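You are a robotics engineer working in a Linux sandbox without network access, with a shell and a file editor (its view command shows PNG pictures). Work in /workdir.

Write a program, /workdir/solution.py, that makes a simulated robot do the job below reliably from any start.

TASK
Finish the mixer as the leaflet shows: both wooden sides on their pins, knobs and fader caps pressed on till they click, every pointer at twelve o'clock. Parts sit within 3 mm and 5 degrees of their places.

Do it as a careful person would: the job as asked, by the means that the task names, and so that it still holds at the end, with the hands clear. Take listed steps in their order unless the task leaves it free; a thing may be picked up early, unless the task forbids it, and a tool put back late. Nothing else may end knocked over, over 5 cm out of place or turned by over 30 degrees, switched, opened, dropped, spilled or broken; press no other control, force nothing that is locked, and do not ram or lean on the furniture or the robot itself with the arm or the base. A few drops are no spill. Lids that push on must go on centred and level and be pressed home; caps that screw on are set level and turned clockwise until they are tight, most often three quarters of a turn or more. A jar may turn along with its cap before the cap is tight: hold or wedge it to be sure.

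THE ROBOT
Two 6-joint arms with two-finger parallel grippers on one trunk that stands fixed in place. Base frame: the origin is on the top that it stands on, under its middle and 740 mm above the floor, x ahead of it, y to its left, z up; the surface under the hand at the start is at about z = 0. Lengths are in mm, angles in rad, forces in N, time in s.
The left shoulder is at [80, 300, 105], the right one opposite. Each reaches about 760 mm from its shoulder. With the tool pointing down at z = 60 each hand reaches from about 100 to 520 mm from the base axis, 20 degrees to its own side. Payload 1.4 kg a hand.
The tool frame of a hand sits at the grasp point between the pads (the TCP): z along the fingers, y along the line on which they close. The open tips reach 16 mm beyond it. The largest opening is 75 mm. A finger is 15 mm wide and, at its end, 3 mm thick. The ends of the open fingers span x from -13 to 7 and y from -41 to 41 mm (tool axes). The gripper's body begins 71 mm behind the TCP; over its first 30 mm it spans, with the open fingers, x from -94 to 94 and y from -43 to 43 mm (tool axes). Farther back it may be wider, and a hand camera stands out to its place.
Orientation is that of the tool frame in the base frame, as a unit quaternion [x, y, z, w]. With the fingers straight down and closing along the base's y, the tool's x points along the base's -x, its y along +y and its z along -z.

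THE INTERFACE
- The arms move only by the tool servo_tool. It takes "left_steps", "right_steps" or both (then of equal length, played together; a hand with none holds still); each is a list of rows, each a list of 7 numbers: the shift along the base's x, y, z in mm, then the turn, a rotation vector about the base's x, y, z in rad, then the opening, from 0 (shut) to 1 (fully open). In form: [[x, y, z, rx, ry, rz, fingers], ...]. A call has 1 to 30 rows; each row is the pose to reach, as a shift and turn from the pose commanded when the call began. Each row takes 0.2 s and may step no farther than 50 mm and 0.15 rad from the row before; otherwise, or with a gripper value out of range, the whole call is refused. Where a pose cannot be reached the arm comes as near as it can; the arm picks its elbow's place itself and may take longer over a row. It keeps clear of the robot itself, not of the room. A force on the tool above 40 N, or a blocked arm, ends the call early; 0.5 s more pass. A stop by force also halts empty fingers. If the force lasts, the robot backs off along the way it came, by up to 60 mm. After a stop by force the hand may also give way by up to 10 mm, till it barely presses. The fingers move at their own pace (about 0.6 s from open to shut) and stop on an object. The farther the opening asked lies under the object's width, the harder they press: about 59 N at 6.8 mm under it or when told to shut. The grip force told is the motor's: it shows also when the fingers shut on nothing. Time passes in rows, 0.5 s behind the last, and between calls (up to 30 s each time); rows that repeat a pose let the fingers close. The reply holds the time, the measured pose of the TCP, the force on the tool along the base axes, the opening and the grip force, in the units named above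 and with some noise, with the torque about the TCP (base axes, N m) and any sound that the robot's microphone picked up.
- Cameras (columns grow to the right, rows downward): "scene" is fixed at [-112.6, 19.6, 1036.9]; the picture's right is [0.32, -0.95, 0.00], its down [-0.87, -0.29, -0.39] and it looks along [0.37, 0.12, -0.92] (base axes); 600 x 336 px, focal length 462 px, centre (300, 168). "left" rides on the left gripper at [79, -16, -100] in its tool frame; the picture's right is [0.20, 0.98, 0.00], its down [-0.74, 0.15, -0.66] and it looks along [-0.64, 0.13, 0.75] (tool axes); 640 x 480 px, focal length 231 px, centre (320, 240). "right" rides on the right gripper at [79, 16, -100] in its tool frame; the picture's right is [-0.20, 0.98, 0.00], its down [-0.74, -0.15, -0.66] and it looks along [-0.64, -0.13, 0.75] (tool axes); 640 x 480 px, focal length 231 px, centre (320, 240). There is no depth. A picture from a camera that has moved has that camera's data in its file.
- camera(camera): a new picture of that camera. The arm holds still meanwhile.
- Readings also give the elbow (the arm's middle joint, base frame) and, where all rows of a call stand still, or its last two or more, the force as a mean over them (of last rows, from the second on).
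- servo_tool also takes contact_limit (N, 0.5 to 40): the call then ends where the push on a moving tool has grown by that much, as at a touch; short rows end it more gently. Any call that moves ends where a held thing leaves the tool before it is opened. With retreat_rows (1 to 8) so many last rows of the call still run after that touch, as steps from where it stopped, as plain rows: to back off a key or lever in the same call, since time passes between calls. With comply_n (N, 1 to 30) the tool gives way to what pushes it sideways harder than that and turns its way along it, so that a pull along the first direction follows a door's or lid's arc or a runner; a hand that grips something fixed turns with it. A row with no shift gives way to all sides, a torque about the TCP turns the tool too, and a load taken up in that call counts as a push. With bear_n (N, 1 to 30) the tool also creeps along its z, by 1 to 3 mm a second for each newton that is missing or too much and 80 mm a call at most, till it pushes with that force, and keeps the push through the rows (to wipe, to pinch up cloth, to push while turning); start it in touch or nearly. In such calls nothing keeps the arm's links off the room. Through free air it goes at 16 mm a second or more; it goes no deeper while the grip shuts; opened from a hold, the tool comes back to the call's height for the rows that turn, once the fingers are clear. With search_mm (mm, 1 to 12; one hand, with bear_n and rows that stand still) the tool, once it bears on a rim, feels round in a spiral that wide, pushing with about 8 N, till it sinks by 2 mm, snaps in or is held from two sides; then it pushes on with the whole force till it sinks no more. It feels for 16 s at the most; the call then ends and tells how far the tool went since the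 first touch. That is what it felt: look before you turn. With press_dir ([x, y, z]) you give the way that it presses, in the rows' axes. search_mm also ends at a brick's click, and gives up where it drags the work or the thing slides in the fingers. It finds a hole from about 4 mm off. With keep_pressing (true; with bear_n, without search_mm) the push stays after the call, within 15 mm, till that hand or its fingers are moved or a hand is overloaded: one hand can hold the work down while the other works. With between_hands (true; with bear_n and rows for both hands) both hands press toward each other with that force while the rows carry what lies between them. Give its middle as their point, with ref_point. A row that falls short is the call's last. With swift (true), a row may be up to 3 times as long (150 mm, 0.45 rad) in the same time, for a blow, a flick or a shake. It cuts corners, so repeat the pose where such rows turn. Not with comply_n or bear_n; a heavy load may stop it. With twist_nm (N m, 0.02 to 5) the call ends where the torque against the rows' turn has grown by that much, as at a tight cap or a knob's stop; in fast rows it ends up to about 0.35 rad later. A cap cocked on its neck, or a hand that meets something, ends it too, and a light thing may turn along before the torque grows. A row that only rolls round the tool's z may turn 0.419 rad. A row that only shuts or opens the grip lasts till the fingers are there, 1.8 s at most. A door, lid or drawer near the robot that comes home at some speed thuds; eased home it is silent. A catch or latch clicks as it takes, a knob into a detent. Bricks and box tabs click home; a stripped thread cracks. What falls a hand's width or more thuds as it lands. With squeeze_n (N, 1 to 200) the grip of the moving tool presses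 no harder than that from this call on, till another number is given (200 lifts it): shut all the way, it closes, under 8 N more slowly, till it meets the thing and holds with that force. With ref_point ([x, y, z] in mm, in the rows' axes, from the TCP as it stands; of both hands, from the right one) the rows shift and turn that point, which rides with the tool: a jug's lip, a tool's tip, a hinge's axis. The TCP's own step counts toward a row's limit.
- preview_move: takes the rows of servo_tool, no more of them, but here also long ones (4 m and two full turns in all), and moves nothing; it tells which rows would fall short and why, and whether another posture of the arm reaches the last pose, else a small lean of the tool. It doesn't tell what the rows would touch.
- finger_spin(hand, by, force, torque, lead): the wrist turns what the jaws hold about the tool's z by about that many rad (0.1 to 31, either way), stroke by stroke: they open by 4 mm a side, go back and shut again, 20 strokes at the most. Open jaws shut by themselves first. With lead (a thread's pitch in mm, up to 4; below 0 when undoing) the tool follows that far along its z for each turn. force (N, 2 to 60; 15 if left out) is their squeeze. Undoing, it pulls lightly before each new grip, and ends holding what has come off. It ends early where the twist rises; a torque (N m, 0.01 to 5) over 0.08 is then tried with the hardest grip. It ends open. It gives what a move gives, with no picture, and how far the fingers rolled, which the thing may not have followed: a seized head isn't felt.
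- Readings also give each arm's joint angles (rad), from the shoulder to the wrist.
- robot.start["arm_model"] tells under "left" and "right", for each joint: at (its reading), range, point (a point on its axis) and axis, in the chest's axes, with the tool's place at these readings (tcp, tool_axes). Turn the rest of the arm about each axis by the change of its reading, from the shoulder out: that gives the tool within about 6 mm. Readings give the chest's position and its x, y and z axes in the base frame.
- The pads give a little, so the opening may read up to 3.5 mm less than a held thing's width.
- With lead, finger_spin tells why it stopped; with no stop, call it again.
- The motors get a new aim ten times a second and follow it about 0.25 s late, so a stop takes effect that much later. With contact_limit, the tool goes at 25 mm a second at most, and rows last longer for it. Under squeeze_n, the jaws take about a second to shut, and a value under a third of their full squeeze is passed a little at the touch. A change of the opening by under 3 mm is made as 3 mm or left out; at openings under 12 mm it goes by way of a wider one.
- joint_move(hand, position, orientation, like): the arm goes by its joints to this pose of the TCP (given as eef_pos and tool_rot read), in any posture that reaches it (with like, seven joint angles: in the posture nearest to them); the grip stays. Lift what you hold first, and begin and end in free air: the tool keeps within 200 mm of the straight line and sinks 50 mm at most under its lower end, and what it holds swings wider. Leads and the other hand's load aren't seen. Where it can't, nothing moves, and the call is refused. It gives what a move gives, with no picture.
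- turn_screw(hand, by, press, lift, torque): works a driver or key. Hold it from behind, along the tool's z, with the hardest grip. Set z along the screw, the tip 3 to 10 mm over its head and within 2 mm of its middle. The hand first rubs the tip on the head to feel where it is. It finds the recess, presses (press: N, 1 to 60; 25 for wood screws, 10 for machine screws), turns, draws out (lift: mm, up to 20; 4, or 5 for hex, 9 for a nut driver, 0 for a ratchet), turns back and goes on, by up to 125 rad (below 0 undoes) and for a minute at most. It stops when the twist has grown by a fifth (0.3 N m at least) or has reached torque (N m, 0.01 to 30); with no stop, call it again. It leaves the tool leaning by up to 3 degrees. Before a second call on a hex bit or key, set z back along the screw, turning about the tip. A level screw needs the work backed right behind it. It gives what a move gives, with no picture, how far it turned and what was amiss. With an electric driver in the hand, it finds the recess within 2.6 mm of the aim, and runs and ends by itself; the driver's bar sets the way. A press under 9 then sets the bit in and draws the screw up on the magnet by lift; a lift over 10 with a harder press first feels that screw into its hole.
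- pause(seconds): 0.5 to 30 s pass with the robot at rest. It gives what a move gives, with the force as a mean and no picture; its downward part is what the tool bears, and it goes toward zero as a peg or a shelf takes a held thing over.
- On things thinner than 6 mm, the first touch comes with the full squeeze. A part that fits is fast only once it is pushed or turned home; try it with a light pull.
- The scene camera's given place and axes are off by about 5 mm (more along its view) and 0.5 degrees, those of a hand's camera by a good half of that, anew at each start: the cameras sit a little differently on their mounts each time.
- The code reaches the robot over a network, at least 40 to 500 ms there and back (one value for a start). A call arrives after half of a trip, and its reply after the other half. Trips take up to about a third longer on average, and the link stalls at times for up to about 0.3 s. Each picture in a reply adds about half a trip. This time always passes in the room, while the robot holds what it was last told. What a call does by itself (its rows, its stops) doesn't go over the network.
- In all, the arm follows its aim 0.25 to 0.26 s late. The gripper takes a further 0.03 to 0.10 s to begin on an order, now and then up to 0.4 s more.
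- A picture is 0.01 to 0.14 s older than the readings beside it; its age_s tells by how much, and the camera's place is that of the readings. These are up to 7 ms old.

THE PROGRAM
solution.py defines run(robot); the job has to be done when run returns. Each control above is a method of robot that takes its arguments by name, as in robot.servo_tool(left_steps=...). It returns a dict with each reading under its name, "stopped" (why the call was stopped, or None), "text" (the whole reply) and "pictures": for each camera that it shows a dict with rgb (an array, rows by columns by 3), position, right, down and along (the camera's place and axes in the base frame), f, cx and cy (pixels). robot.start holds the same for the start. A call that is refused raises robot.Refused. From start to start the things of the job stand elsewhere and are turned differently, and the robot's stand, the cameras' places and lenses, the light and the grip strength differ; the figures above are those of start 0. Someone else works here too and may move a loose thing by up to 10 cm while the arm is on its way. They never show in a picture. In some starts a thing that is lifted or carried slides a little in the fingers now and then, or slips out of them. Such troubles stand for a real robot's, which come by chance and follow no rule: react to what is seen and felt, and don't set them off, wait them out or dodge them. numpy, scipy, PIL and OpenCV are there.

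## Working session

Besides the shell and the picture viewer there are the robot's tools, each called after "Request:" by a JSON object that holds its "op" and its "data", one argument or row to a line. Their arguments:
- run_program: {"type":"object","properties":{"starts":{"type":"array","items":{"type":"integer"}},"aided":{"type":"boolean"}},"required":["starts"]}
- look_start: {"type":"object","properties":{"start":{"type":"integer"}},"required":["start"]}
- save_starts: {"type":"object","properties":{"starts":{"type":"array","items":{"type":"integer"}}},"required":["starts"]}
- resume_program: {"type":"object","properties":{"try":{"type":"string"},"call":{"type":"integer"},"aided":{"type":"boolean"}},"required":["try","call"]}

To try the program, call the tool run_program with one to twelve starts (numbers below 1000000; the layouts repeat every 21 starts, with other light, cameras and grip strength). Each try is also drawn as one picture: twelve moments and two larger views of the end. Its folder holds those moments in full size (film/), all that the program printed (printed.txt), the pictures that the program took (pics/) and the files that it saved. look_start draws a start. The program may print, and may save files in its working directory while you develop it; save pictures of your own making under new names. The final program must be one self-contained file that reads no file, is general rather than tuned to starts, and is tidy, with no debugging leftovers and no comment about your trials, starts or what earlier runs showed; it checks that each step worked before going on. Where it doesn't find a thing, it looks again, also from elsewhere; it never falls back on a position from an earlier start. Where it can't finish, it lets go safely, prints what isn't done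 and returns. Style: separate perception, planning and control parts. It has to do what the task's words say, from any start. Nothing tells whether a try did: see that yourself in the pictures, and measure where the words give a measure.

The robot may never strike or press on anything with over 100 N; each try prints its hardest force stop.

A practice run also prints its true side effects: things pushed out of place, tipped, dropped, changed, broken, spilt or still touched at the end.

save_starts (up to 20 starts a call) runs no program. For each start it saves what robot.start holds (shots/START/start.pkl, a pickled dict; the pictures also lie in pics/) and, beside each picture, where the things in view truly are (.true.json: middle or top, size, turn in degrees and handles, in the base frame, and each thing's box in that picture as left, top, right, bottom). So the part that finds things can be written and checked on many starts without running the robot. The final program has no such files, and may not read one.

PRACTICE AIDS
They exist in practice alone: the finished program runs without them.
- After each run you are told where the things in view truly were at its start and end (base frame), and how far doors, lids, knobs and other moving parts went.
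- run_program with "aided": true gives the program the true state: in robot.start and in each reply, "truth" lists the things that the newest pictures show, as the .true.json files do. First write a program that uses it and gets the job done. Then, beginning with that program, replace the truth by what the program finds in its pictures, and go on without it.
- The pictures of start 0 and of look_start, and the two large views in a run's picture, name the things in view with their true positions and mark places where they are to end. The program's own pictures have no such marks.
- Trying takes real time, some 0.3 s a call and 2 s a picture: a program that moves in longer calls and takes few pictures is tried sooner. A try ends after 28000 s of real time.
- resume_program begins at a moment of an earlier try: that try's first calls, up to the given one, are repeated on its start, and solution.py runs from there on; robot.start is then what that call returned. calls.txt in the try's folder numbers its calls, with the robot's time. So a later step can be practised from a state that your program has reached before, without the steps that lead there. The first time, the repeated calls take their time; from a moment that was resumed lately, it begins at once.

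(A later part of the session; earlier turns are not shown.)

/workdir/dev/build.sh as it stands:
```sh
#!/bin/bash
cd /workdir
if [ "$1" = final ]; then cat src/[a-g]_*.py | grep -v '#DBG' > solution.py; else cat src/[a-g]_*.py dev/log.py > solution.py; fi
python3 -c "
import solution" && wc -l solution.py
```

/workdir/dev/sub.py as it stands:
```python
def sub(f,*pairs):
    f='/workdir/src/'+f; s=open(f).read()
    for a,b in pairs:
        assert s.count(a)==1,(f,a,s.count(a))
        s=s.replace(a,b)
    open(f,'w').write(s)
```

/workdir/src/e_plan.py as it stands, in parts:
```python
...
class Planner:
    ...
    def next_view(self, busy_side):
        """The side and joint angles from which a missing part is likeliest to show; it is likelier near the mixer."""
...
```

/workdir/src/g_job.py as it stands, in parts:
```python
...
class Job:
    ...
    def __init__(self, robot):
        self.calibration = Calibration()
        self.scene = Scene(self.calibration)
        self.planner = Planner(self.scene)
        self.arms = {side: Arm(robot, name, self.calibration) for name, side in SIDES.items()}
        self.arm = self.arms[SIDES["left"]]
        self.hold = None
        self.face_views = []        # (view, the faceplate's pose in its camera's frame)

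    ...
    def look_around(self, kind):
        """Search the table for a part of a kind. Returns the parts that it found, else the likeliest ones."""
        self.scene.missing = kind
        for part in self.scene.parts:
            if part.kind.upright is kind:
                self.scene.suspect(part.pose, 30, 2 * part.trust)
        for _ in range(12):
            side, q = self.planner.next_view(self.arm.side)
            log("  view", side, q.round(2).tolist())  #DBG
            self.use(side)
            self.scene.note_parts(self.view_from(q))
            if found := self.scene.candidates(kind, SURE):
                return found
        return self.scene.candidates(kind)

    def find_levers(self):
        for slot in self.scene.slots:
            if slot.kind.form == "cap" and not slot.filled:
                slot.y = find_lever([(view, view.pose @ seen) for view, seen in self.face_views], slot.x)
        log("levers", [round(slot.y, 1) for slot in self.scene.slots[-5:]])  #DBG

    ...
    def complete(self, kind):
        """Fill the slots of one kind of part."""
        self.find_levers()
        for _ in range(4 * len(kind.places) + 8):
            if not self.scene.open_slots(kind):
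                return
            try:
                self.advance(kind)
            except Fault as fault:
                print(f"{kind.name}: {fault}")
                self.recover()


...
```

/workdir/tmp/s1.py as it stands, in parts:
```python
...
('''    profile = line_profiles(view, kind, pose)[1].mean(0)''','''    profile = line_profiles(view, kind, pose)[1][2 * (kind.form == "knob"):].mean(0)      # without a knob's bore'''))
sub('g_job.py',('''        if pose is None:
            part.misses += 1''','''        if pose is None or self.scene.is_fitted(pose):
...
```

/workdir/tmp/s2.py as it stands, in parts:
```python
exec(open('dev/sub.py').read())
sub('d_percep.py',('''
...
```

```bash
cd /workdir; cut -c1-220 runs/032_start44/log.txt | grep -v "recognise\|  down\|  face\|  hold\|lined up\|eased\|  press\|engage\|heard snap\|  close\|  hover\|  view" | sed -n 1,260p
```

```text
072 mixer [ 327.9 -134.9] -89.81344189126027
087 calibrated 1 [136, 123, 141, 107, 109, 98, 128]
105 calibrated -1 [139, 118, 91, 105, 113, 80, 98]
105 sides [1, -1] parts [2, 4, 4, 1, 4, 1] 32
105 levers [np.float64(-29.8), np.float64(-55.0), np.float64(-40.0), np.float64(-61.5), np.float64(-35.8)]
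105 white cap R at [165.  20.] pitch 0 open 32 cost 0.0 slot -82  267.9
109   -> R at [165.  20.] pitch 0 open 32 cost 0.0 slot -82 
113   grip 13.1
117 !! white cap: EXP dropped at 0.3
117   lost it [243.  35. 117.]
119 white cap R at [ 426. -333.] pitch 0 open 32 cost 0.0 slot -82  314.2
122   identify [np.float64(0.9), np.float64(0.92), np.float64(0.96)]
123   -> R at [ 427. -332.] pitch 0 open 32 cost 0.0 slot -82 
127   grip 13.3
138   check 0.98 [0.  0.  0.5 0.1 0.1 0. ]
139 white cap R at [ 315. -430.] pitch 0 open 32 cost 0.0 slot -42  371.4
142   identify [np.float64(0.87), np.float64(0.9), np.float64(0.87)]
143   -> R at [ 316. -430.] pitch 0 open 32 cost 0.0 slot -42 
147   grip 13.1
151 !! white cap: EXP dropped at 1.0
151   lost it [ 321. -113.  119.]
153 white cap R at [ 313. -112.] pitch 0 open 32 cost 0.2 slot -42  ONMIXER 411.1
156   identify [np.float64(1.0), np.float64(1.0), np.float64(0.89)]
157   -> R at [ 314. -112.] pitch 0 open 32 cost 0.0 slot -42  ONMIXER
161   grip 13.1
173   check 1.0 [ 0.   0.   0.1  0.  -0.3  0. ]
174 white cap R at [297. 143.] pitch -12 open 32 cost 0.3 slot 38  475.9
177   identify [np.float64(0.93), np.float64(0.97), np.float64(0.77)]
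178   -> R at [299. 143.] pitch -12 open 32 cost 0.5 slot 38 
182   grip 13.1
200   check 1.0 [ 0.   0.  -0.1  0.   0.3  0. ]
201 !! white cap: none can be reached
201 !! white cap: none can be reached
201 white cap R at [269. -42.] pitch 0 open 42 cost 12.0 slot -2  ONMIXER 564.5
204 !! white cap: it is not where it was seen
204 looking around for white cap
239 white cap R at [  2. -50.] pitch -36 open 32 cost 27.9 slot -2 RELAY 703.6
241   text [1.8, -0.23, 1.76, 1.31, -0.01, 1.1] 31.9 right hand out of reach, approached as far as the arm can: row 20 (row 20: the arm would meet the robot's body; short by 8.0 mm and 0.035 rad) | right joints allow a t
241 !! white cap: the arm fell short
241 looking around for white cap
281 !! white cap: none can be reached
281 looking around for white cap
317 !! white cap: none can be reached
317 looking around for white cap
350 !! white cap: none can be reached
350 looking around for white cap
382 !! white cap: none can be reached
382 looking around for white cap
415 !! white cap: none can be reached
415 looking around for white cap
448 !! white cap: none can be reached
448 looking around for white cap
484 !! white cap: none can be reached
484 looking around for white cap
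516 !! white cap: none can be reached
516 looking around for white cap
550 !! white cap: none can be reached
550 looking around for white cap
581 white cap L at [255. -35.] pitch -12 open 32 cost 0.8 slot -2  ONMIXER 1945.8
585 !! white cap: it is not where it was seen
585 looking around for white cap
607 white cap R at [263. -36.] pitch -12 open 32 cost 2.9 slot -2  ONMIXER 2046.7
611 !! white cap: it is not where it was seen
611 looking around for white cap
642 white cap L at [424. 431.] pitch 24 open 35 cost 21.4 slot -2  2175.6
646 !! white cap: it is not where it was seen
646 looking around for white cap
667 !! white cap: none can be reached
667 looking around for white cap
677 white cap L at [262. -36.] pitch -12 open 32 cost 7.7 slot -2  ONMIXER 2304.9
679 !! white cap: it is not where it was seen
679 looking around for white cap
710 white cap R at [263. -35.] pitch 12 open 32 cost 12.5 slot -2  ONMIXER 2425.5
713 !! white cap: it is not where it was seen
713 levers [np.float64(-29.8), np.float64(-55.0), np.float64(-40.0), np.float64(-61.5), np.float64(-35.8)]
713 green cap R at [453.  13.] pitch 12 open 32 cost 2.0 slot 80  2435.6
717   -> R at [452.  13.] pitch 12 open 32 cost 2.3 slot 80 
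721   grip 13.1
725 !! green cap: EXP dropped at 0.9
725   lost it [ 341. -225.  134.]
727 green cap R at [ 403. -540.] pitch 0 open 42 cost 1.0 slot 80  2471.3
729 !! green cap: it is not where it was seen
729 looking around for green cap
746 !! green cap: none can be reached
746 looking around for green cap
781 !! green cap: none can be reached
781 looking around for green cap
817 !! green cap: none can be reached
817 looking around for green cap
854 !! green cap: none can be reached
854 looking around for green cap
888 !! green cap: none can be reached
888 looking around for green cap
900   text [-1.28, 0.51, 1.08, 1.07, -0.0, 1.69] 0.0 left hand out of reach, approached as far as the arm can: row 9 (row 9: the arm would meet the other arm; short by 15.0 mm and 0.035 rad) | left joints allow a turn ab
900 !! green cap: the arm fell short
900 looking around for green cap
936 !! green cap: none can be reached
936 looking around for green cap
964 !! green cap: none can be reached
964 looking around for green cap
998 !! green cap: none can be reached
998 looking around for green cap
1032 !! green cap: none can be reached
1033 end 3525.6 NoneType: None
```

View /workdir/runs/032_start44/film.png

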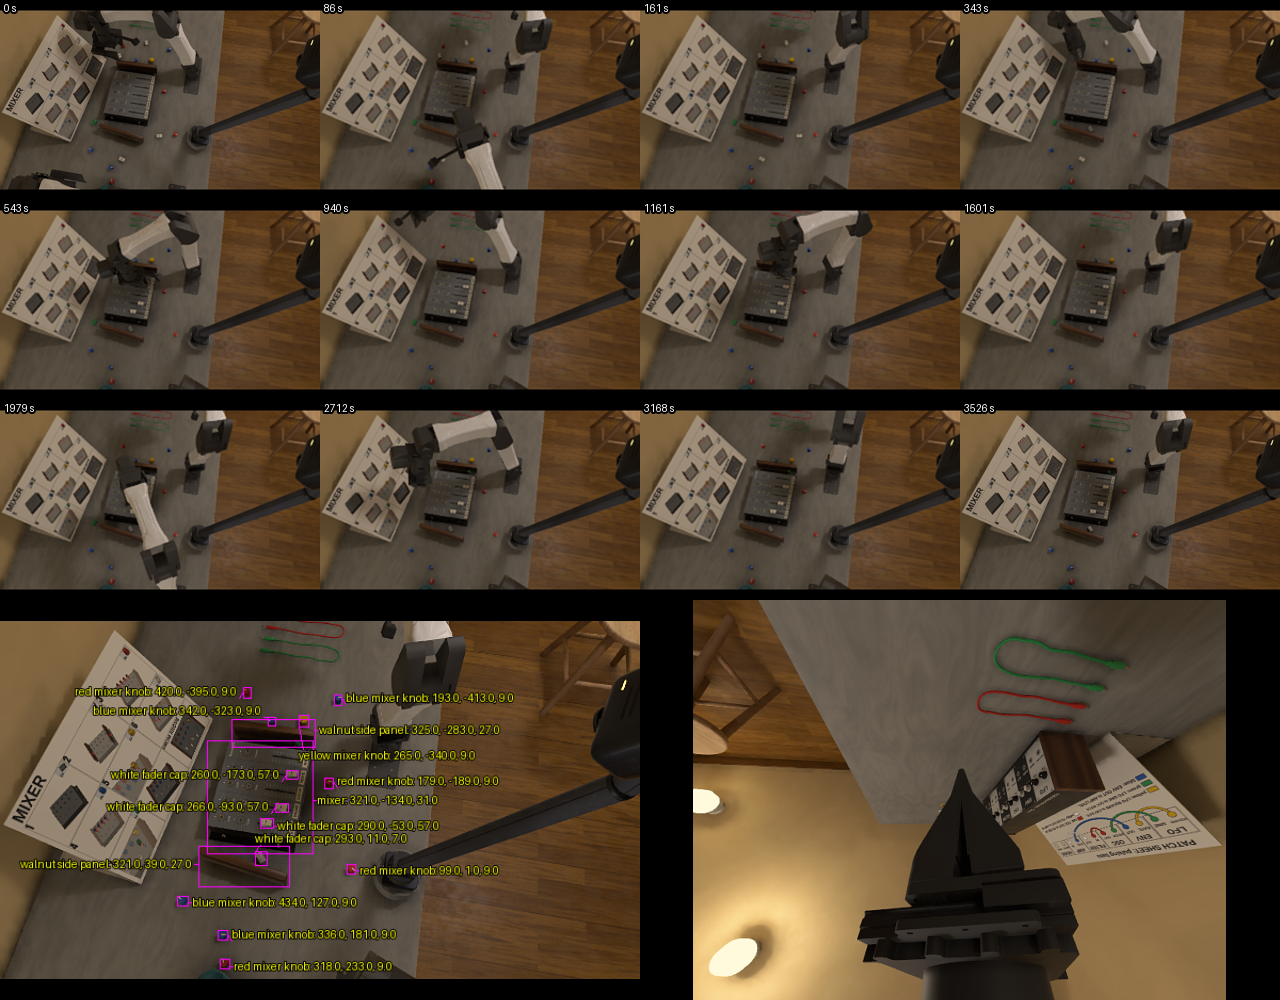

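```bash
cd /workdir; cat > tmp/s3.py <<'E'
exec(open('dev/sub.py').read())
sub('g_job.py',('''        for _ in range(12):
            side, q = self.planner.next_view(self.arm.side)
''','''        for _ in range(min(12, self.views_left)):
            self.views_left -= 1
            side, q = self.planner.next_view(self.arm.side)
'''),
('''        self.face_views = [] ''','''        self.views_left = 0         # for the search of one kind of part
        self.face_views = [] '''),
('''        self.find_levers()
        for _ in range(4 * len(kind.places) + 8):''','''        self.find_levers()
        self.views_left = 48
        for _ in range(4 * len(kind.places) + 12):'''))
E
python3 tmp/s3.py; dev/build.sh; cp -r src tmp/src_033
```

```text
2088 solution.py
```

Request:
{"op": "run_program", "data": {
  "starts": [72,73,74,75,76,77,78,79,80,81,82,83]
}}

```text
start 72: the program ran to its end; ended at 960 s after 435 calls; force stops 0; side effects: none; picture: runs/033_start72/film.png
truly, at the start (base frame, mm): mixer middle [322.0, -409.0, 31.0], turned -89.0 degrees; walnut side panel middle [253.0, -247.0, 27.0], turned -87.0 degrees; walnut side panel middle [243.0, -578.0, 27.0], turned -87.0 degrees; red mixer knob middle [268.0, -703.0, 9.0], turned 135.0 degrees; red mixer knob middle [410.0, -160.0, 9.0], turned -169.0 degrees; red mixer knob middle [92.0, -592.0, 9.0], turned 143.0 degrees; blue mixer knob middle [382.0, -643.0, 9.0], turned 120.0 degrees; blue mixer knob middle [135.0, -678.0, 9.0], turned -67.0 degrees; blue mixer knob middle [306.0, -147.0, 9.0], turned -100.0 degrees; yellow mixer knob middle [228.0, -685.0, 9.0], turned -89.0 degrees; white fader cap middle [429.0, -741.0, 7.0], turned -131.0 degrees; white fader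 cap middle [296.0, -187.0, 7.0], turned -121.0 degrees; white fader cap middle [446.0, -604.0, 7.0], turned -6.0 degrees; green fader cap middle [456.0, -253.0, 7.0], turned -65.0 degrees; band t-shirt middle [317.0, 63.0, 30.0], its own corners (two of the hem, then the upper outer ends) [[211.0, 104.0, 3.0], [310.0, -4.0, 1.0], [320.0, 22.0, 1.0], [282.0, 144.0, 1.0]], the middle of its top edge [396.0, 50.0, 4.0], 19% lying open; mixer leaflet middle [610.0, -498.0, 133.0], turned -95.0 degrees
truly, at the end (base frame, mm): mixer middle [322.0, -409.0, 31.0], turned -89.0 degrees; walnut side panel middle [319.0, -295.0, 33.0], turned -89.0 degrees; walnut side panel middle [324.0, -523.0, 33.0], turned -89.0 degrees; red mixer knob middle [388.0, -325.0, 59.0], turned -87.0 degrees; red mixer knob middle [390.0, -405.0, 59.0], turned -88.0 degrees; red mixer knob middle [391.0, -445.0, 59.0], turned -89.0 degrees; red mixer knob middle [389.0, -365.0, 59.0], turned -88.0 degrees; blue mixer knob middle [346.0, -326.0, 59.0], turned -88.0 degrees; blue mixer knob middle [349.0, -446.0, 59.0], turned -89.0 degrees; blue mixer knob middle [348.0, -406.0, 59.0], turned -88.0 degrees; yellow mixer knob middle [370.0, -488.0, 59.0], turned -89.0 degrees; white fader cap middle [282.0, -408.0, 57.0], turned -89.0 degrees; white fader cap middle [290.0, -327.0, 57.0], turned -88.0 degrees; white fader cap middle [261.0, -448.0, 57.0], turned -88.0 degrees; white fader cap middle [266.0, -368.0, 57.0], turned 92.0 degrees; green fader cap middle [287.0, -489.0, 57.0], turned 92.0 degrees
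The mixer is finished.

start 73: the program ran to its end; ended at 1216 s after 493 calls; force stops 0; side effects: none; picture: runs/033_start73/film.png
truly, at the start (base frame, mm): mixer middle [320.0, -6.0, 31.0], turned -92.0 degrees; walnut side panel middle [153.0, -48.0, 27.0], turned -14.0 degrees; walnut side panel middle [335.0, -173.0, 27.0], turned -99.0 degrees; red mixer knob middle [197.0, 165.0, 9.0], turned 116.0 degrees; red mixer knob middle [351.0, -271.0, 9.0], turned -135.0 degrees; red mixer knob middle [451.0, 213.0, 9.0], turned 40.0 degrees; red mixer knob middle [162.0, -195.0, 9.0], turned -146.0 degrees; blue mixer knob middle [337.0, 165.0, 9.0], turned -69.0 degrees; blue mixer knob middle [410.0, -250.0, 9.0], turned -15.0 degrees; blue mixer knob middle [247.0, -278.0, 9.0], turned -91.0 degrees; blue mixer knob middle [314.0, 201.0, 9.0], turned -87.0 degrees; yellow mixer knob middle [308.0, -243.0, 9.0], turned -35.0 degrees; white fader cap middle [139.0, 236.0, 7.0], turned -28.0 degrees; white fader cap middle [405.0, -373.0, 7.0], turned 168.0 degrees; white fader cap middle [269.0, 155.0, 7.0], turned -96.0 degrees; white fader cap middle [448.0, -245.0, 7.0], turned -22.0 degrees
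truly, at the end (base frame, mm): mixer middle [320.0, -6.0, 31.0], turned -92.0 degrees; walnut side panel middle [324.0, 108.0, 33.0], turned 88.0 degrees; walnut side panel middle [317.0, -120.0, 33.0], turned -92.0 degrees; red mixer knob middle [389.0, 34.0, 59.0], turned -92.0 degrees; red mixer knob middle [387.0, -46.0, 59.0], turned -92.0 degrees; red mixer knob middle [390.0, 74.0, 59.0], turned -90.0 degrees; red mixer knob middle [388.0, -6.0, 59.0], turned -93.0 degrees; blue mixer knob middle [348.0, 75.0, 59.0], turned -92.0 degrees; blue mixer knob middle [346.0, -4.0, 59.0], turned -91.0 degrees; blue mixer knob middle [345.0, -44.0, 59.0], turned -91.0 degrees; blue mixer knob middle [347.0, 36.0, 59.0], turned -91.0 degrees; yellow mixer knob middle [364.0, -87.0, 59.0], turned -92.0 degrees; white fader cap middle [266.0, 38.0, 57.0], turned -91.0 degrees; white fader cap middle [257.0, -42.0, 57.0], turned -92.0 degrees; white fader cap middle [292.0, 77.0, 57.0], turned 88.0 degrees; white fader cap middle [280.0, -2.0, 57.0], turned -92.0 degrees
yellow knob: it was not seen in the fingers
white cap: the arm fell short
The mixer is finished.

start 74: the program crashed; ended at 963 s after 425 calls; force stops 0; side effects: mixer knob is still touched; picture: runs/033_start74/film.png
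truly, at the start (base frame, mm): mixer middle [353.0, -126.0, 31.0], turned -89.0 degrees; walnut side panel middle [146.0, -21.0, 27.0], turned 26.0 degrees; walnut side panel middle [384.0, -419.0, 27.0], turned -94.0 degrees; red mixer knob middle [339.0, 39.0, 9.0], turned 117.0 degrees; red mixer knob middle [476.0, 45.0, 9.0], turned -90.0 degrees; red mixer knob middle [141.0, -255.0, 9.0], turned -174.0 degrees; blue mixer knob middle [367.0, 158.0, 9.0], turned -118.0 degrees; blue mixer knob middle [398.0, -352.0, 9.0], turned -27.0 degrees; blue mixer knob middle [217.0, -361.0, 9.0], turned 88.0 degrees; blue mixer knob middle [415.0, 111.0, 9.0], turned 157.0 degrees; yellow mixer knob middle [285.0, -370.0, 9.0], turned -100.0 degrees; white fader cap middle [236.0, 145.0, 7.0], turned -161.0 degrees; white fader cap middle [479.0, -473.0, 7.0], turned 109.0 degrees; white fader cap middle [300.0, 83.0, 7.0], turned 86.0 degrees; white fader cap middle [482.0, -375.0, 7.0], turned -85.0 degrees; green fader cap middle [384.0, 62.0, 7.0], turned -79.0 degrees
truly, at the end (base frame, mm): mixer middle [353.0, -126.0, 31.0], turned -89.0 degrees; walnut side panel middle [356.0, -240.0, 33.0], turned -89.0 degrees; walnut side panel middle [351.0, -12.0, 33.0], turned -89.0 degrees; red mixer knob middle [420.0, -43.0, 59.0], turned -89.0 degrees; red mixer knob middle [421.0, -123.0, 59.0], turned -88.0 degrees; red mixer knob middle [421.0, -83.0, 59.0], turned -88.0 degrees; red mixer knob middle [422.0, -163.0, 59.0], turned -89.0 degrees; blue mixer knob middle [367.0, 158.0, 9.0], turned -118.0 degrees; blue mixer knob middle [379.0, -124.0, 59.0], turned -89.0 degrees; blue mixer knob middle [379.0, -84.0, 59.0], turned -86.0 degrees; blue mixer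 knob middle [380.0, -162.0, 81.0], turned -89.0 degrees; yellow mixer knob middle [285.0, -370.0, 9.0], turned -100.0 degrees; white fader cap middle [236.0, 145.0, 7.0], turned -161.0 degrees; white fader cap middle [479.0, -473.0, 7.0], turned 109.0 degrees; white fader cap middle [300.0, 83.0, 7.0], turned 86.0 degrees; white fader cap middle [482.0, -375.0, 7.0], turned -85.0 degrees
red knob: it is not where it was seen
red knob: there is no room for the fingers
red knob: the arm fell short
While backing off: the arm fell short
Traceback (most recent call last):
  File "solution.py", line 2049, in run
    job.complete(kind)
    ~~~~~~~~~~~~^^^^^^
  File "solution.py", line 2037, in complete
    self.advance(kind)
    ~~~~~~~~~~~~^^^^^^
  File "solution.py", line 2025, in advance
    self.fit(move)
    ~~~~~~~~^^^^^^
  File "solution.py", line 1978, in fit
    seated = self.engage(place)
  File "solution.py", line 1903, in engage
    tool, start = self.line_up(place), LINE_UP_HEIGHT - 2
                  ~~~~~~~~~~~~^^^^^^^
  File "solution.py", line 1887, in line_up
    face = self.read_face(view)
  File "solution.py", line 1746, in read_face
    fix = better_fix(track_face(view, face), search_face(view, face, *MIXER_MOVE, [0]))
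                     ~~~~~~~~~~^^^^^^^^^^^^
  File "solution.py", line 538, in track_face
    fix = lock_on_marks(invert(view.pose) @ face, spots, view.focal)
  File "solution.py", line 511, in lock_on_marks
    distance, nearest = spots.query(expected)
                        ~~~~~~~~~~~^^^^^^^^^^
  File "scipy/spatial/_ckdtree.pyx", line 794, in scipy.spatial._ckdtree.cKDTree.query
ValueError: 'x' must be finite, check for nan or inf values

start 75: the program ran to its end; ended at 1007 s after 447 calls; force stops 0; side effects: none; picture: runs/033_start75/film.png
truly, at the start (base frame, mm): mixer middle [326.0, -124.0, 31.0], turned -86.0 degrees; walnut side panel middle [295.0, 39.0, 27.0], turned -91.0 degrees; walnut side panel middle [325.0, -283.0, 27.0], turned -89.0 degrees; red mixer knob middle [327.0, -451.0, 9.0], turned -63.0 degrees; red mixer knob middle [342.0, 98.0, 9.0], turned -60.0 degrees; red mixer knob middle [236.0, -407.0, 9.0], turned -171.0 degrees; blue mixer knob middle [397.0, 166.0, 9.0], turned -103.0 degrees; blue mixer knob middle [324.0, -327.0, 9.0], turned -22.0 degrees; blue mixer knob middle [142.0, -460.0, 9.0], turned -155.0 degrees; blue mixer knob middle [337.0, 149.0, 9.0], turned -179.0 degrees; yellow mixer knob middle [265.0, -327.0, 9.0], turned 81.0 degrees; white fader cap middle [133.0, 52.0, 7.0], turned -66.0 degrees; white fader cap middle [386.0, -449.0, 7.0], turned -171.0 degrees; white fader cap middle [195.0, 106.0, 7.0], turned -133.0 degrees; white fader cap middle [446.0, -434.0, 7.0], turned -37.0 degrees; green fader cap middle [426.0, 39.0, 7.0], turned -102.0 degrees
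truly, at the end (base frame, mm): mixer middle [326.0, -124.0, 31.0], turned -86.0 degrees; walnut side panel middle [318.0, -10.0, 33.0], turned -86.0 degrees; walnut side panel middle [333.0, -238.0, 33.0], turned -86.0 degrees; red mixer knob middle [394.0, -117.0, 59.0], turned -85.0 degrees; red mixer knob middle [397.0, -157.0, 59.0], turned -85.0 degrees; red mixer knob middle [391.0, -78.0, 59.0], turned -86.0 degrees; red mixer knob middle [389.0, -38.0, 59.0], turned -87.0 degrees; blue mixer knob middle [347.0, -40.0, 59.0], turned -85.0 degrees; blue mixer knob middle [355.0, -160.0, 59.0], turned -85.0 degrees; blue mixer knob middle [349.0, -80.0, 59.0], turned -86.0 degrees; blue mixer knob middle [352.0, -120.0, 59.0], turned -86.0 degrees; yellow mixer knob middle [378.0, -201.0, 59.0], turned -86.0 degrees; white fader cap middle [267.0, -166.0, 57.0], turned -87.0 degrees; white fader cap middle [291.0, -44.0, 57.0], turned 94.0 degrees; green fader cap middle [296.0, -206.0, 57.0], turned -87.0 degrees; green patch lead middle [293.0, -550.0, 2.0]
The mixer is finished.

start 76: the program ran to its end; ended at 1027 s after 445 calls; force stops 0; side effects: none; picture: runs/033_start76/film.png
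truly, at the start (base frame, mm): mixer middle [281.0, -14.0, 31.0], turned -84.0 degrees; walnut side panel middle [326.0, 150.0, 27.0], turned -88.0 degrees; walnut side panel middle [296.0, -181.0, 27.0], turned -88.0 degrees; red mixer knob middle [198.0, 171.0, 9.0], turned -165.0 degrees; red mixer knob middle [296.0, -292.0, 9.0], turned -104.0 degrees; red mixer knob middle [402.0, 292.0, 9.0], turned -167.0 degrees; red mixer knob middle [88.0, -105.0, 9.0], turned 160.0 degrees; blue mixer knob middle [195.0, 225.0, 9.0], turned 72.0 degrees; blue mixer knob middle [377.0, -222.0, 9.0], turned -49.0 degrees; blue mixer knob middle [245.0, -312.0, 9.0], turned 23.0 degrees; blue mixer knob middle [461.0, 218.0, 9.0], turned -176.0 degrees; yellow mixer knob middle [298.0, -243.0, 9.0], turned -48.0 degrees; white fader cap middle [237.0, 240.0, 7.0], turned 162.0 degrees; white fader cap middle [386.0, -353.0, 7.0], turned 158.0 degrees; white fader cap middle [398.0, 211.0, 7.0], turned 37.0 degrees; white fader cap middle [341.0, -294.0, 7.0], turned -23.0 degrees
truly, at the end (base frame, mm): mixer middle [280.0, -14.0, 31.0], turned -84.0 degrees; walnut side panel middle [269.0, 100.0, 33.0], turned -84.0 degrees; walnut side panel middle [292.0, -127.0, 33.0], turned -84.0 degrees; red mixer knob middle [340.0, 75.0, 59.0], turned -83.0 degrees; red mixer knob middle [352.0, -45.0, 59.0], turned -84.0 degrees; red mixer knob middle [344.0, 35.0, 59.0], turned -84.0 degrees; red mixer knob middle [348.0, -5.0, 59.0], turned -86.0 degrees; blue mixer knob middle [298.0, 70.0, 59.0], turned -84.0 degrees; blue mixer knob middle [306.0, -9.0, 59.0], turned -84.0 degrees; blue mixer knob middle [302.0, 31.0, 59.0], turned -84.0 degrees; blue mixer knob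 middle [310.0, -49.0, 59.0], turned -84.0 degrees; yellow mixer knob middle [335.0, -89.0, 59.0], turned -85.0 degrees; white fader cap middle [222.0, 23.0, 57.0], turned -84.0 degrees; white fader cap middle [223.0, -58.0, 57.0], turned -85.0 degrees; white fader cap middle [242.0, 65.0, 57.0], turned -85.0 degrees; white fader cap middle [240.0, -16.0, 57.0], turned 95.0 degrees
The mixer is finished.

start 77: the program ran to its end; ended at 1174 s after 530 calls; force stops 0; side effects: none; picture: runs/033_start77/film.png
truly, at the start (base frame, mm): mixer middle [304.0, 61.0, 31.0], turned 2.0 degrees; walnut side panel middle [362.0, 252.0, 27.0], turned 85.0 degrees; walnut side panel middle [325.0, -83.0, 27.0], turned -89.0 degrees; red mixer knob middle [326.0, 202.0, 9.0], turned -68.0 degrees; red mixer knob middle [315.0, -178.0, 9.0], turned 36.0 degrees; red mixer knob middle [337.0, 425.0, 9.0], turned -175.0 degrees; red mixer knob middle [169.0, -159.0, 9.0], turned -127.0 degrees; blue mixer knob middle [165.0, 253.0, 9.0], turned 90.0 degrees; blue mixer knob middle [358.0, -149.0, 9.0], turned -148.0 degrees; blue mixer knob middle [236.0, -264.0, 9.0], turned -177.0 degrees; blue mixer knob middle [336.0, 296.0, 9.0], turned -119.0 degrees; white fader cap middle [279.0, 429.0, 7.0], turned 100.0 degrees; white fader cap middle [428.0, -208.0, 7.0], turned 70.0 degrees; white fader cap middle [335.0, 337.0, 7.0], turned -118.0 degrees; white fader cap middle [471.0, -164.0, 7.0], turned 125.0 degrees; green fader cap middle [274.0, 330.0, 7.0], turned -118.0 degrees
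truly, at the end (base frame, mm): mixer middle [239.0, 67.0, 31.0], turned 2.0 degrees; walnut side panel middle [353.0, 71.0, 33.0], turned 2.0 degrees; walnut side panel middle [125.0, 62.0, 33.0], turned 2.0 degrees; red mixer knob middle [274.0, 136.0, 59.0], turned 3.0 degrees; red mixer knob middle [234.0, 135.0, 59.0], turned 4.0 degrees; red mixer knob middle [194.0, 133.0, 59.0], turned 2.0 degrees; blue mixer knob middle [276.0, 94.0, 59.0], turned 3.0 degrees; blue mixer knob middle [236.0, 93.0, 59.0], turned 1.0 degrees; yellow mixer knob middle [317.0, 117.0, 59.0], turned 3.0 degrees; white fader cap middle [279.0, 6.0, 57.0], turned -178.0 degrees; white fader cap middle [239.0, 27.0, 57.0], turned -178.0 degrees; green fader cap middle [320.0, 34.0, 57.0], turned -177.0 degrees; band t-shirt middle [317.0, 563.0, 30.0], its own corners (two of the hem, then the upper outer ends) [[211.0, 604.0, 3.0], [310.0, 496.0, 1.0], [320.0, 522.0, 1.0], [282.0, 644.0, 1.0]], the middle of its top edge [396.0, 550.0, 4.0], 19% lying open; red patch lead middle [293.0, -426.0, 2.0]; green patch lead middle [293.0, -350.0, 2.0]; red patch plug middle [405.0, -444.0, 5.0], turned 90.0 degrees
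The mixer is finished.

start 78: the program ran to its end; ended at 1155 s after 455 calls; force stops 0; side effects: none; picture: runs/033_start78/film.png
truly, at the start (base frame, mm): mixer middle [317.0, -157.0, 31.0], turned -86.0 degrees; walnut side panel middle [309.0, 8.0, 27.0], turned -93.0 degrees; walnut side panel middle [446.0, -205.0, 27.0], turned -177.0 degrees; red mixer knob middle [154.0, 5.0, 9.0], turned 108.0 degrees; red mixer knob middle [225.0, -361.0, 9.0], turned -125.0 degrees; red mixer knob middle [348.0, 78.0, 9.0], turned 55.0 degrees; red mixer knob middle [121.0, -216.0, 9.0], turned 175.0 degrees; blue mixer knob middle [403.0, 48.0, 9.0], turned 33.0 degrees; blue mixer knob middle [349.0, -325.0, 9.0], turned -55.0 degrees; blue mixer knob middle [318.0, 155.0, 9.0], turned -69.0 degrees; yellow mixer knob middle [306.0, -336.0, 9.0], turned -64.0 degrees; white fader cap middle [116.0, 87.0, 7.0], turned 2.0 degrees; white fader cap middle [361.0, -377.0, 7.0], turned -3.0 degrees; white fader cap middle [206.0, 50.0, 7.0], turned -126.0 degrees; white fader cap middle [398.0, -347.0, 7.0], turned -79.0 degrees; green fader cap middle [259.0, 76.0, 7.0], turned -130.0 degrees
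truly, at the end (base frame, mm): mixer middle [317.0, -157.0, 31.0], turned -86.0 degrees; walnut side panel middle [324.0, -270.0, 33.0], turned -86.0 degrees; walnut side panel middle [309.0, -43.0, 33.0], turned -86.0 degrees; red mixer knob middle [387.0, -190.0, 59.0], turned -85.0 degrees; red mixer knob middle [379.0, -71.0, 59.0], turned -86.0 degrees; red mixer knob middle [382.0, -111.0, 59.0], turned -86.0 degrees; red mixer knob middle [385.0, -151.0, 59.0], turned -87.0 degrees; blue mixer knob middle [340.0, -113.0, 59.0], turned -86.0 degrees; blue mixer knob middle [343.0, -153.0, 59.0], turned -85.0 degrees; blue mixer knob middle [345.0, -193.0, 59.0], turned -87.0 degrees; blue mixer knob middle [338.0, -73.0, 59.0], turned -83.0 degrees; yellow mixer knob middle [369.0, -234.0, 59.0], turned -86.0 degrees; white fader cap middle [259.0, -119.0, 57.0], turned -86.0 degrees; white fader cap middle [282.0, -77.0, 57.0], turned 94.0 degrees; white fader cap middle [258.0, -199.0, 57.0], turned -87.0 degrees; white fader cap middle [277.0, -158.0, 57.0], turned -86.0 degrees
white cap: it is not where it was seen
Not done: a blue knob sits askew

start 79: the program ran to its end; ended at 1190 s after 474 calls; force stops 0; side effects: none; picture: runs/033_start79/film.png
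truly, at the start (base frame, mm): mixer middle [261.0, 96.0, 31.0], turned 96.0 degrees; walnut side panel middle [570.0, 322.0, 27.0], turned 92.0 degrees; walnut side panel middle [311.0, -73.0, 27.0], turned -92.0 degrees; red mixer knob middle [250.0, 311.0, 9.0], turned -42.0 degrees; red mixer knob middle [241.0, -231.0, 9.0], turned -24.0 degrees; red mixer knob middle [391.0, 360.0, 9.0], turned -72.0 degrees; red mixer knob middle [127.0, -58.0, 9.0], turned -127.0 degrees; blue mixer knob middle [414.0, 411.0, 9.0], turned -125.0 degrees; blue mixer knob middle [335.0, -145.0, 9.0], turned -54.0 degrees; blue mixer knob middle [94.0, -150.0, 9.0], turned -173.0 degrees; blue mixer knob middle [336.0, 308.0, 9.0], turned -118.0 degrees; white fader cap middle [211.0, 405.0, 7.0], turned -135.0 degrees; white fader cap middle [205.0, 292.0, 7.0], turned -13.0 degrees; white fader cap middle [441.0, -31.0, 7.0], turned -127.0 degrees; green fader cap middle [423.0, 211.0, 7.0], turned 46.0 degrees; green patch plug middle [405.0, -331.0, 5.0], turned 90.0 degrees
truly, at the end (base frame, mm): mixer middle [261.0, 96.0, 31.0], turned 96.0 degrees; walnut side panel middle [274.0, -17.0, 33.0], turned 96.0 degrees; walnut side panel middle [250.0, 209.0, 33.0], turned -84.0 degrees; red mixer knob middle [198.0, 47.0, 59.0], turned 95.0 degrees; red mixer knob middle [203.0, 8.0, 59.0], turned 98.0 degrees; red mixer knob middle [194.0, 87.0, 59.0], turned 96.0 degrees; red mixer knob middle [190.0, 127.0, 59.0], turned 96.0 degrees; blue mixer knob middle [231.0, 131.0, 59.0], turned 96.0 degrees; blue mixer knob middle [244.0, 12.0, 59.0], turned 96.0 degrees; blue mixer knob middle [240.0, 52.0, 59.0], turned 96.0 degrees; blue mixer knob middle [236.0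, 92.0, 59.0], turned 96.0 degrees; yellow mixer knob middle [206.0, 171.0, 59.0], turned 96.0 degrees; white fader cap middle [321.0, 60.0, 57.0], turned -84.0 degrees; white fader cap middle [301.0, 99.0, 57.0], turned -85.0 degrees; white fader cap middle [319.0, 141.0, 57.0], turned -84.0 degrees; white fader cap middle [300.0, 18.0, 57.0], turned -83.0 degrees
blue knob: it is not where it was seen
The mixer is finished.

start 80: the program ran to its end; ended at 1237 s after 472 calls; force stops 0; side effects: none; picture: runs/033_start80/film.png
truly, at the start (base frame, mm): mixer middle [351.0, 17.0, 31.0], turned -91.0 degrees; walnut side panel middle [126.0, -23.0, 27.0], turned 15.0 degrees; walnut side panel middle [219.0, -158.0, 27.0], turned 92.0 degrees; red mixer knob middle [238.0, 257.0, 9.0], turned -18.0 degrees; red mixer knob middle [301.0, -271.0, 9.0], turned -172.0 degrees; red mixer knob middle [285.0, 211.0, 9.0], turned 169.0 degrees; red mixer knob middle [247.0, -237.0, 9.0], turned 114.0 degrees; blue mixer knob middle [379.0, 199.0, 9.0], turned -52.0 degrees; blue mixer knob middle [356.0, -143.0, 9.0], turned -76.0 degrees; blue mixer knob middle [237.0, -286.0, 9.0], turned -126.0 degrees; blue mixer knob middle [362.0, 265.0, 9.0], turned 97.0 degrees; yellow mixer knob middle [291.0, -212.0, 9.0], turned -149.0 degrees; white fader cap middle [228.0, 312.0, 7.0], turned 40.0 degrees; white fader cap middle [367.0, -346.0, 7.0], turned -51.0 degrees; white fader cap middle [221.0, 110.0, 7.0], turned -91.0 degrees; white fader cap middle [399.0, -199.0, 7.0], turned 137.0 degrees
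truly, at the end (base frame, mm): mixer middle [351.0, 17.0, 31.0], turned -91.0 degrees; walnut side panel middle [352.0, 131.0, 33.0], turned 89.0 degrees; walnut side panel middle [349.0, -97.0, 33.0], turned 89.0 degrees; red mixer knob middle [418.0, -22.0, 59.0], turned -90.0 degrees; red mixer knob middle [419.0, 18.0, 59.0], turned -90.0 degrees; red mixer knob middle [420.0, 98.0, 59.0], turned -91.0 degrees; red mixer knob middle [419.0, 58.0, 59.0], turned -92.0 degrees; blue mixer knob middle [377.0, 19.0, 59.0], turned -90.0 degrees; blue mixer knob middle [378.0, 59.0, 59.0], turned -90.0 degrees; blue mixer knob middle [376.0, -21.0, 59.0], turned -91.0 degrees; blue mixer knob middle [378.0, 99.0, 59.0], turned -90.0 degrees; yellow mixer knob middle [397.0, -63.0, 59.0], turned -91.0 degrees; white fader cap middle [322.0, 100.0, 57.0], turned 89.0 degrees; white fader cap middle [311.0, 20.0, 57.0], turned -91.0 degrees; white fader cap middle [288.0, -20.0, 57.0], turned 89.0 degrees; white fader cap middle [297.0, 60.0, 57.0], turned 89.0 degrees
red knob: it is not where it was seen
The mixer is finished.

start 81: the program ran to its end; ended at 1021 s after 448 calls; force stops 0; side effects: none; picture: runs/033_start81/film.png
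truly, at the start (base frame, mm): mixer middle [323.0, -22.0, 31.0], turned -89.0 degrees; walnut side panel middle [325.0, 143.0, 27.0], turned -91.0 degrees; walnut side panel middle [155.0, -87.0, 27.0], turned -177.0 degrees; red mixer knob middle [166.0, 189.0, 9.0], turned 161.0 degrees; red mixer knob middle [248.0, -283.0, 9.0], turned -81.0 degrees; red mixer knob middle [383.0, 277.0, 9.0], turned -178.0 degrees; red mixer knob middle [93.0, -130.0, 9.0], turned 28.0 degrees; blue mixer knob middle [367.0, 182.0, 9.0], turned 50.0 degrees; blue mixer knob middle [219.0, -216.0, 9.0], turned -58.0 degrees; blue mixer knob middle [319.0, 252.0, 9.0], turned 151.0 degrees; yellow mixer knob middle [397.0, -209.0, 9.0], turned -22.0 degrees; white fader cap middle [251.0, 325.0, 7.0], turned 65.0 degrees; white fader cap middle [383.0, -368.0, 7.0], turned -96.0 degrees; white fader cap middle [242.0, 221.0, 7.0], turned 163.0 degrees; white fader cap middle [443.0, -230.0, 7.0], turned 119.0 degrees; green fader cap middle [407.0, 187.0, 7.0], turned -72.0 degrees
truly, at the end (base frame, mm): mixer middle [323.0, -22.0, 31.0], turned -89.0 degrees; walnut side panel middle [322.0, 92.0, 33.0], turned -89.0 degrees; walnut side panel middle [324.0, -136.0, 33.0], turned 91.0 degrees; red mixer knob middle [391.0, -19.0, 59.0], turned -90.0 degrees; red mixer knob middle [391.0, -59.0, 59.0], turned -90.0 degrees; red mixer knob middle [390.0, 21.0, 59.0], turned -89.0 degrees; red mixer knob middle [390.0, 61.0, 59.0], turned -89.0 degrees; blue mixer knob middle [348.0, 61.0, 59.0], turned -88.0 degrees; blue mixer knob middle [349.0, -59.0, 59.0], turned -89.0 degrees; blue mixer knob middle [349.0, -19.0, 59.0], turned -90.0 degrees; blue mixer knob middle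 [348.0, 21.0, 59.0], turned -89.0 degrees; yellow mixer knob middle [371.0, -101.0, 59.0], turned -88.0 degrees; white fader cap middle [292.0, 60.0, 57.0], turned 91.0 degrees; white fader cap middle [283.0, -20.0, 57.0], turned -89.0 degrees; white fader cap middle [267.0, 20.0, 57.0], turned -89.0 degrees; white fader cap middle [261.0, -60.0, 57.0], turned -89.0 degrees
The mixer is finished.

start 82: the program ran to its end; ended at 1079 s after 452 calls; force stops 0; side effects: none; picture: runs/033_start82/film.png
truly, at the start (base frame, mm): mixer middle [348.0, -128.0, 31.0], turned -85.0 degrees; walnut side panel middle [386.0, 59.0, 27.0], turned -89.0 degrees; walnut side panel middle [312.0, -283.0, 27.0], turned -91.0 degrees; red mixer knob middle [240.0, 105.0, 9.0], turned 34.0 degrees; red mixer knob middle [384.0, -395.0, 9.0], turned 70.0 degrees; red mixer knob middle [365.0, 135.0, 9.0], turned 92.0 degrees; red mixer knob middle [172.0, -232.0, 9.0], turned -161.0 degrees; blue mixer knob middle [452.0, -291.0, 9.0], turned 173.0 degrees; blue mixer knob middle [433.0, 134.0, 9.0], turned 10.0 degrees; yellow mixer knob middle [253.0, -325.0, 9.0], turned -44.0 degrees; white fader cap middle [176.0, 132.0, 7.0], turned 9.0 degrees; white fader cap middle [431.0, -414.0, 7.0], turned -16.0 degrees; white fader cap middle [162.0, 81.0, 7.0], turned -75.0 degrees; white fader cap middle [487.0, -386.0, 7.0], turned -97.0 degrees; green fader cap middle [318.0, 156.0, 7.0], turned 119.0 degrees; band t-shirt middle [317.0, 363.0, 30.0], its own corners (two of the hem, then the upper outer ends) [[211.0, 404.0, 3.0], [310.0, 296.0, 1.0], [320.0, 322.0, 1.0], [282.0, 444.0, 1.0]], the middle of its top edge [396.0, 350.0, 4.0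], 19% lying open
truly, at the end (base frame, mm): mixer middle [348.0, -128.0, 31.0], turned -85.0 degrees; walnut side panel middle [338.0, -14.0, 33.0], turned -85.0 degrees; walnut side panel middle [357.0, -241.0, 33.0], turned -85.0 degrees; red mixer knob middle [415.0, -120.0, 59.0], turned -85.0 degrees; red mixer knob middle [408.0, -41.0, 59.0], turned -84.0 degrees; red mixer knob middle [412.0, -80.0, 59.0], turned -85.0 degrees; red mixer knob middle [419.0, -160.0, 59.0], turned -85.0 degrees; blue mixer knob middle [373.0, -124.0, 59.0], turned -85.0 degrees; blue mixer knob middle [370.0, -84.0, 59.0], turned -86.0 degrees; blue mixer knob middle [377.0, -164.0, 59.0], turned -86.0 degrees; blue mixer knob middle [367.0, -44.0, 59.0], turned -82.0 degrees; yellow mixer knob middle [401.0, -204.0, 59.0], turned -85.0 degrees; white fader cap middle [311.0, -49.0, 57.0], turned 95.0 degrees; white fader cap middle [289.0, -91.0, 57.0], turned 94.0 degrees; white fader cap middle [308.0, -129.0, 57.0], turned -86.0 degrees; white fader cap middle [289.0, -171.0, 57.0], turned -86.0 degrees
The mixer is finished.

start 83: the program ran to its end; ended at 1029 s after 453 calls; force stops 0; side effects: none; picture: runs/033_start83/film.png
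truly, at the start (base frame, mm): mixer middle [206.0, -20.0, 31.0], turned 2.0 degrees; walnut side panel middle [242.0, 203.0, 27.0], turned 92.0 degrees; walnut side panel middle [397.0, -45.0, 27.0], turned 18.0 degrees; red mixer knob middle [60.0, 104.0, 9.0], turned 93.0 degrees; red mixer knob middle [338.0, -270.0, 9.0], turned -85.0 degrees; red mixer knob middle [182.0, 308.0, 9.0], turned -14.0 degrees; red mixer knob middle [88.0, -172.0, 9.0], turned -87.0 degrees; blue mixer knob middle [292.0, 166.0, 9.0], turned -97.0 degrees; blue mixer knob middle [252.0, -208.0, 9.0], turned -36.0 degrees; blue mixer knob middle [173.0, -240.0, 9.0], turned -98.0 degrees; blue mixer knob middle [367.0, 93.0, 9.0], turned -8.0 degrees; yellow mixer knob middle [176.0, -163.0, 9.0], turned -49.0 degrees; white fader cap middle [388.0, -243.0, 7.0], turned 44.0 degrees; white fader cap middle [278.0, 119.0, 7.0], turned -106.0 degrees; white fader cap middle [349.0, -170.0, 7.0], turned -105.0 degrees; green fader cap middle [195.0, 109.0, 7.0], turned -94.0 degrees
truly, at the end (base frame, mm): mixer middle [206.0, -20.0, 31.0], turned 2.0 degrees; walnut side panel middle [92.0, -23.0, 33.0], turned 2.0 degrees; walnut side panel middle [320.0, -17.0, 33.0], turned 2.0 degrees; red mixer knob middle [122.0, 45.0, 59.0], turned 1.0 degrees; red mixer knob middle [202.0, 48.0, 59.0], turned 2.0 degrees; red mixer knob middle [162.0, 46.0, 59.0], turned 2.0 degrees; blue mixer knob middle [203.0, 6.0, 59.0], turned 2.0 degrees; blue mixer knob middle [243.0, 7.0, 59.0], turned 2.0 degrees; blue mixer knob middle [163.0, 4.0, 59.0], turned 2.0 degrees; blue mixer knob middle [123.0, 3.0, 59.0], turned 1.0 degrees; yellow mixer knob middle [285.0, 29.0, 59.0], turned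 2.0 degrees; white fader cap middle [125.0, -53.0, 57.0], turned -178.0 degrees; white fader cap middle [205.0, -60.0, 57.0], turned -178.0 degrees; white fader cap middle [246.0, -81.0, 57.0], turned -178.0 degrees; white fader cap middle [166.0, -77.0, 57.0], turned 2.0 degrees; green fader cap middle [287.0, -54.0, 57.0], turned -178.0 degrees
red knob: it is not where it was seen
The mixer is finished.
```

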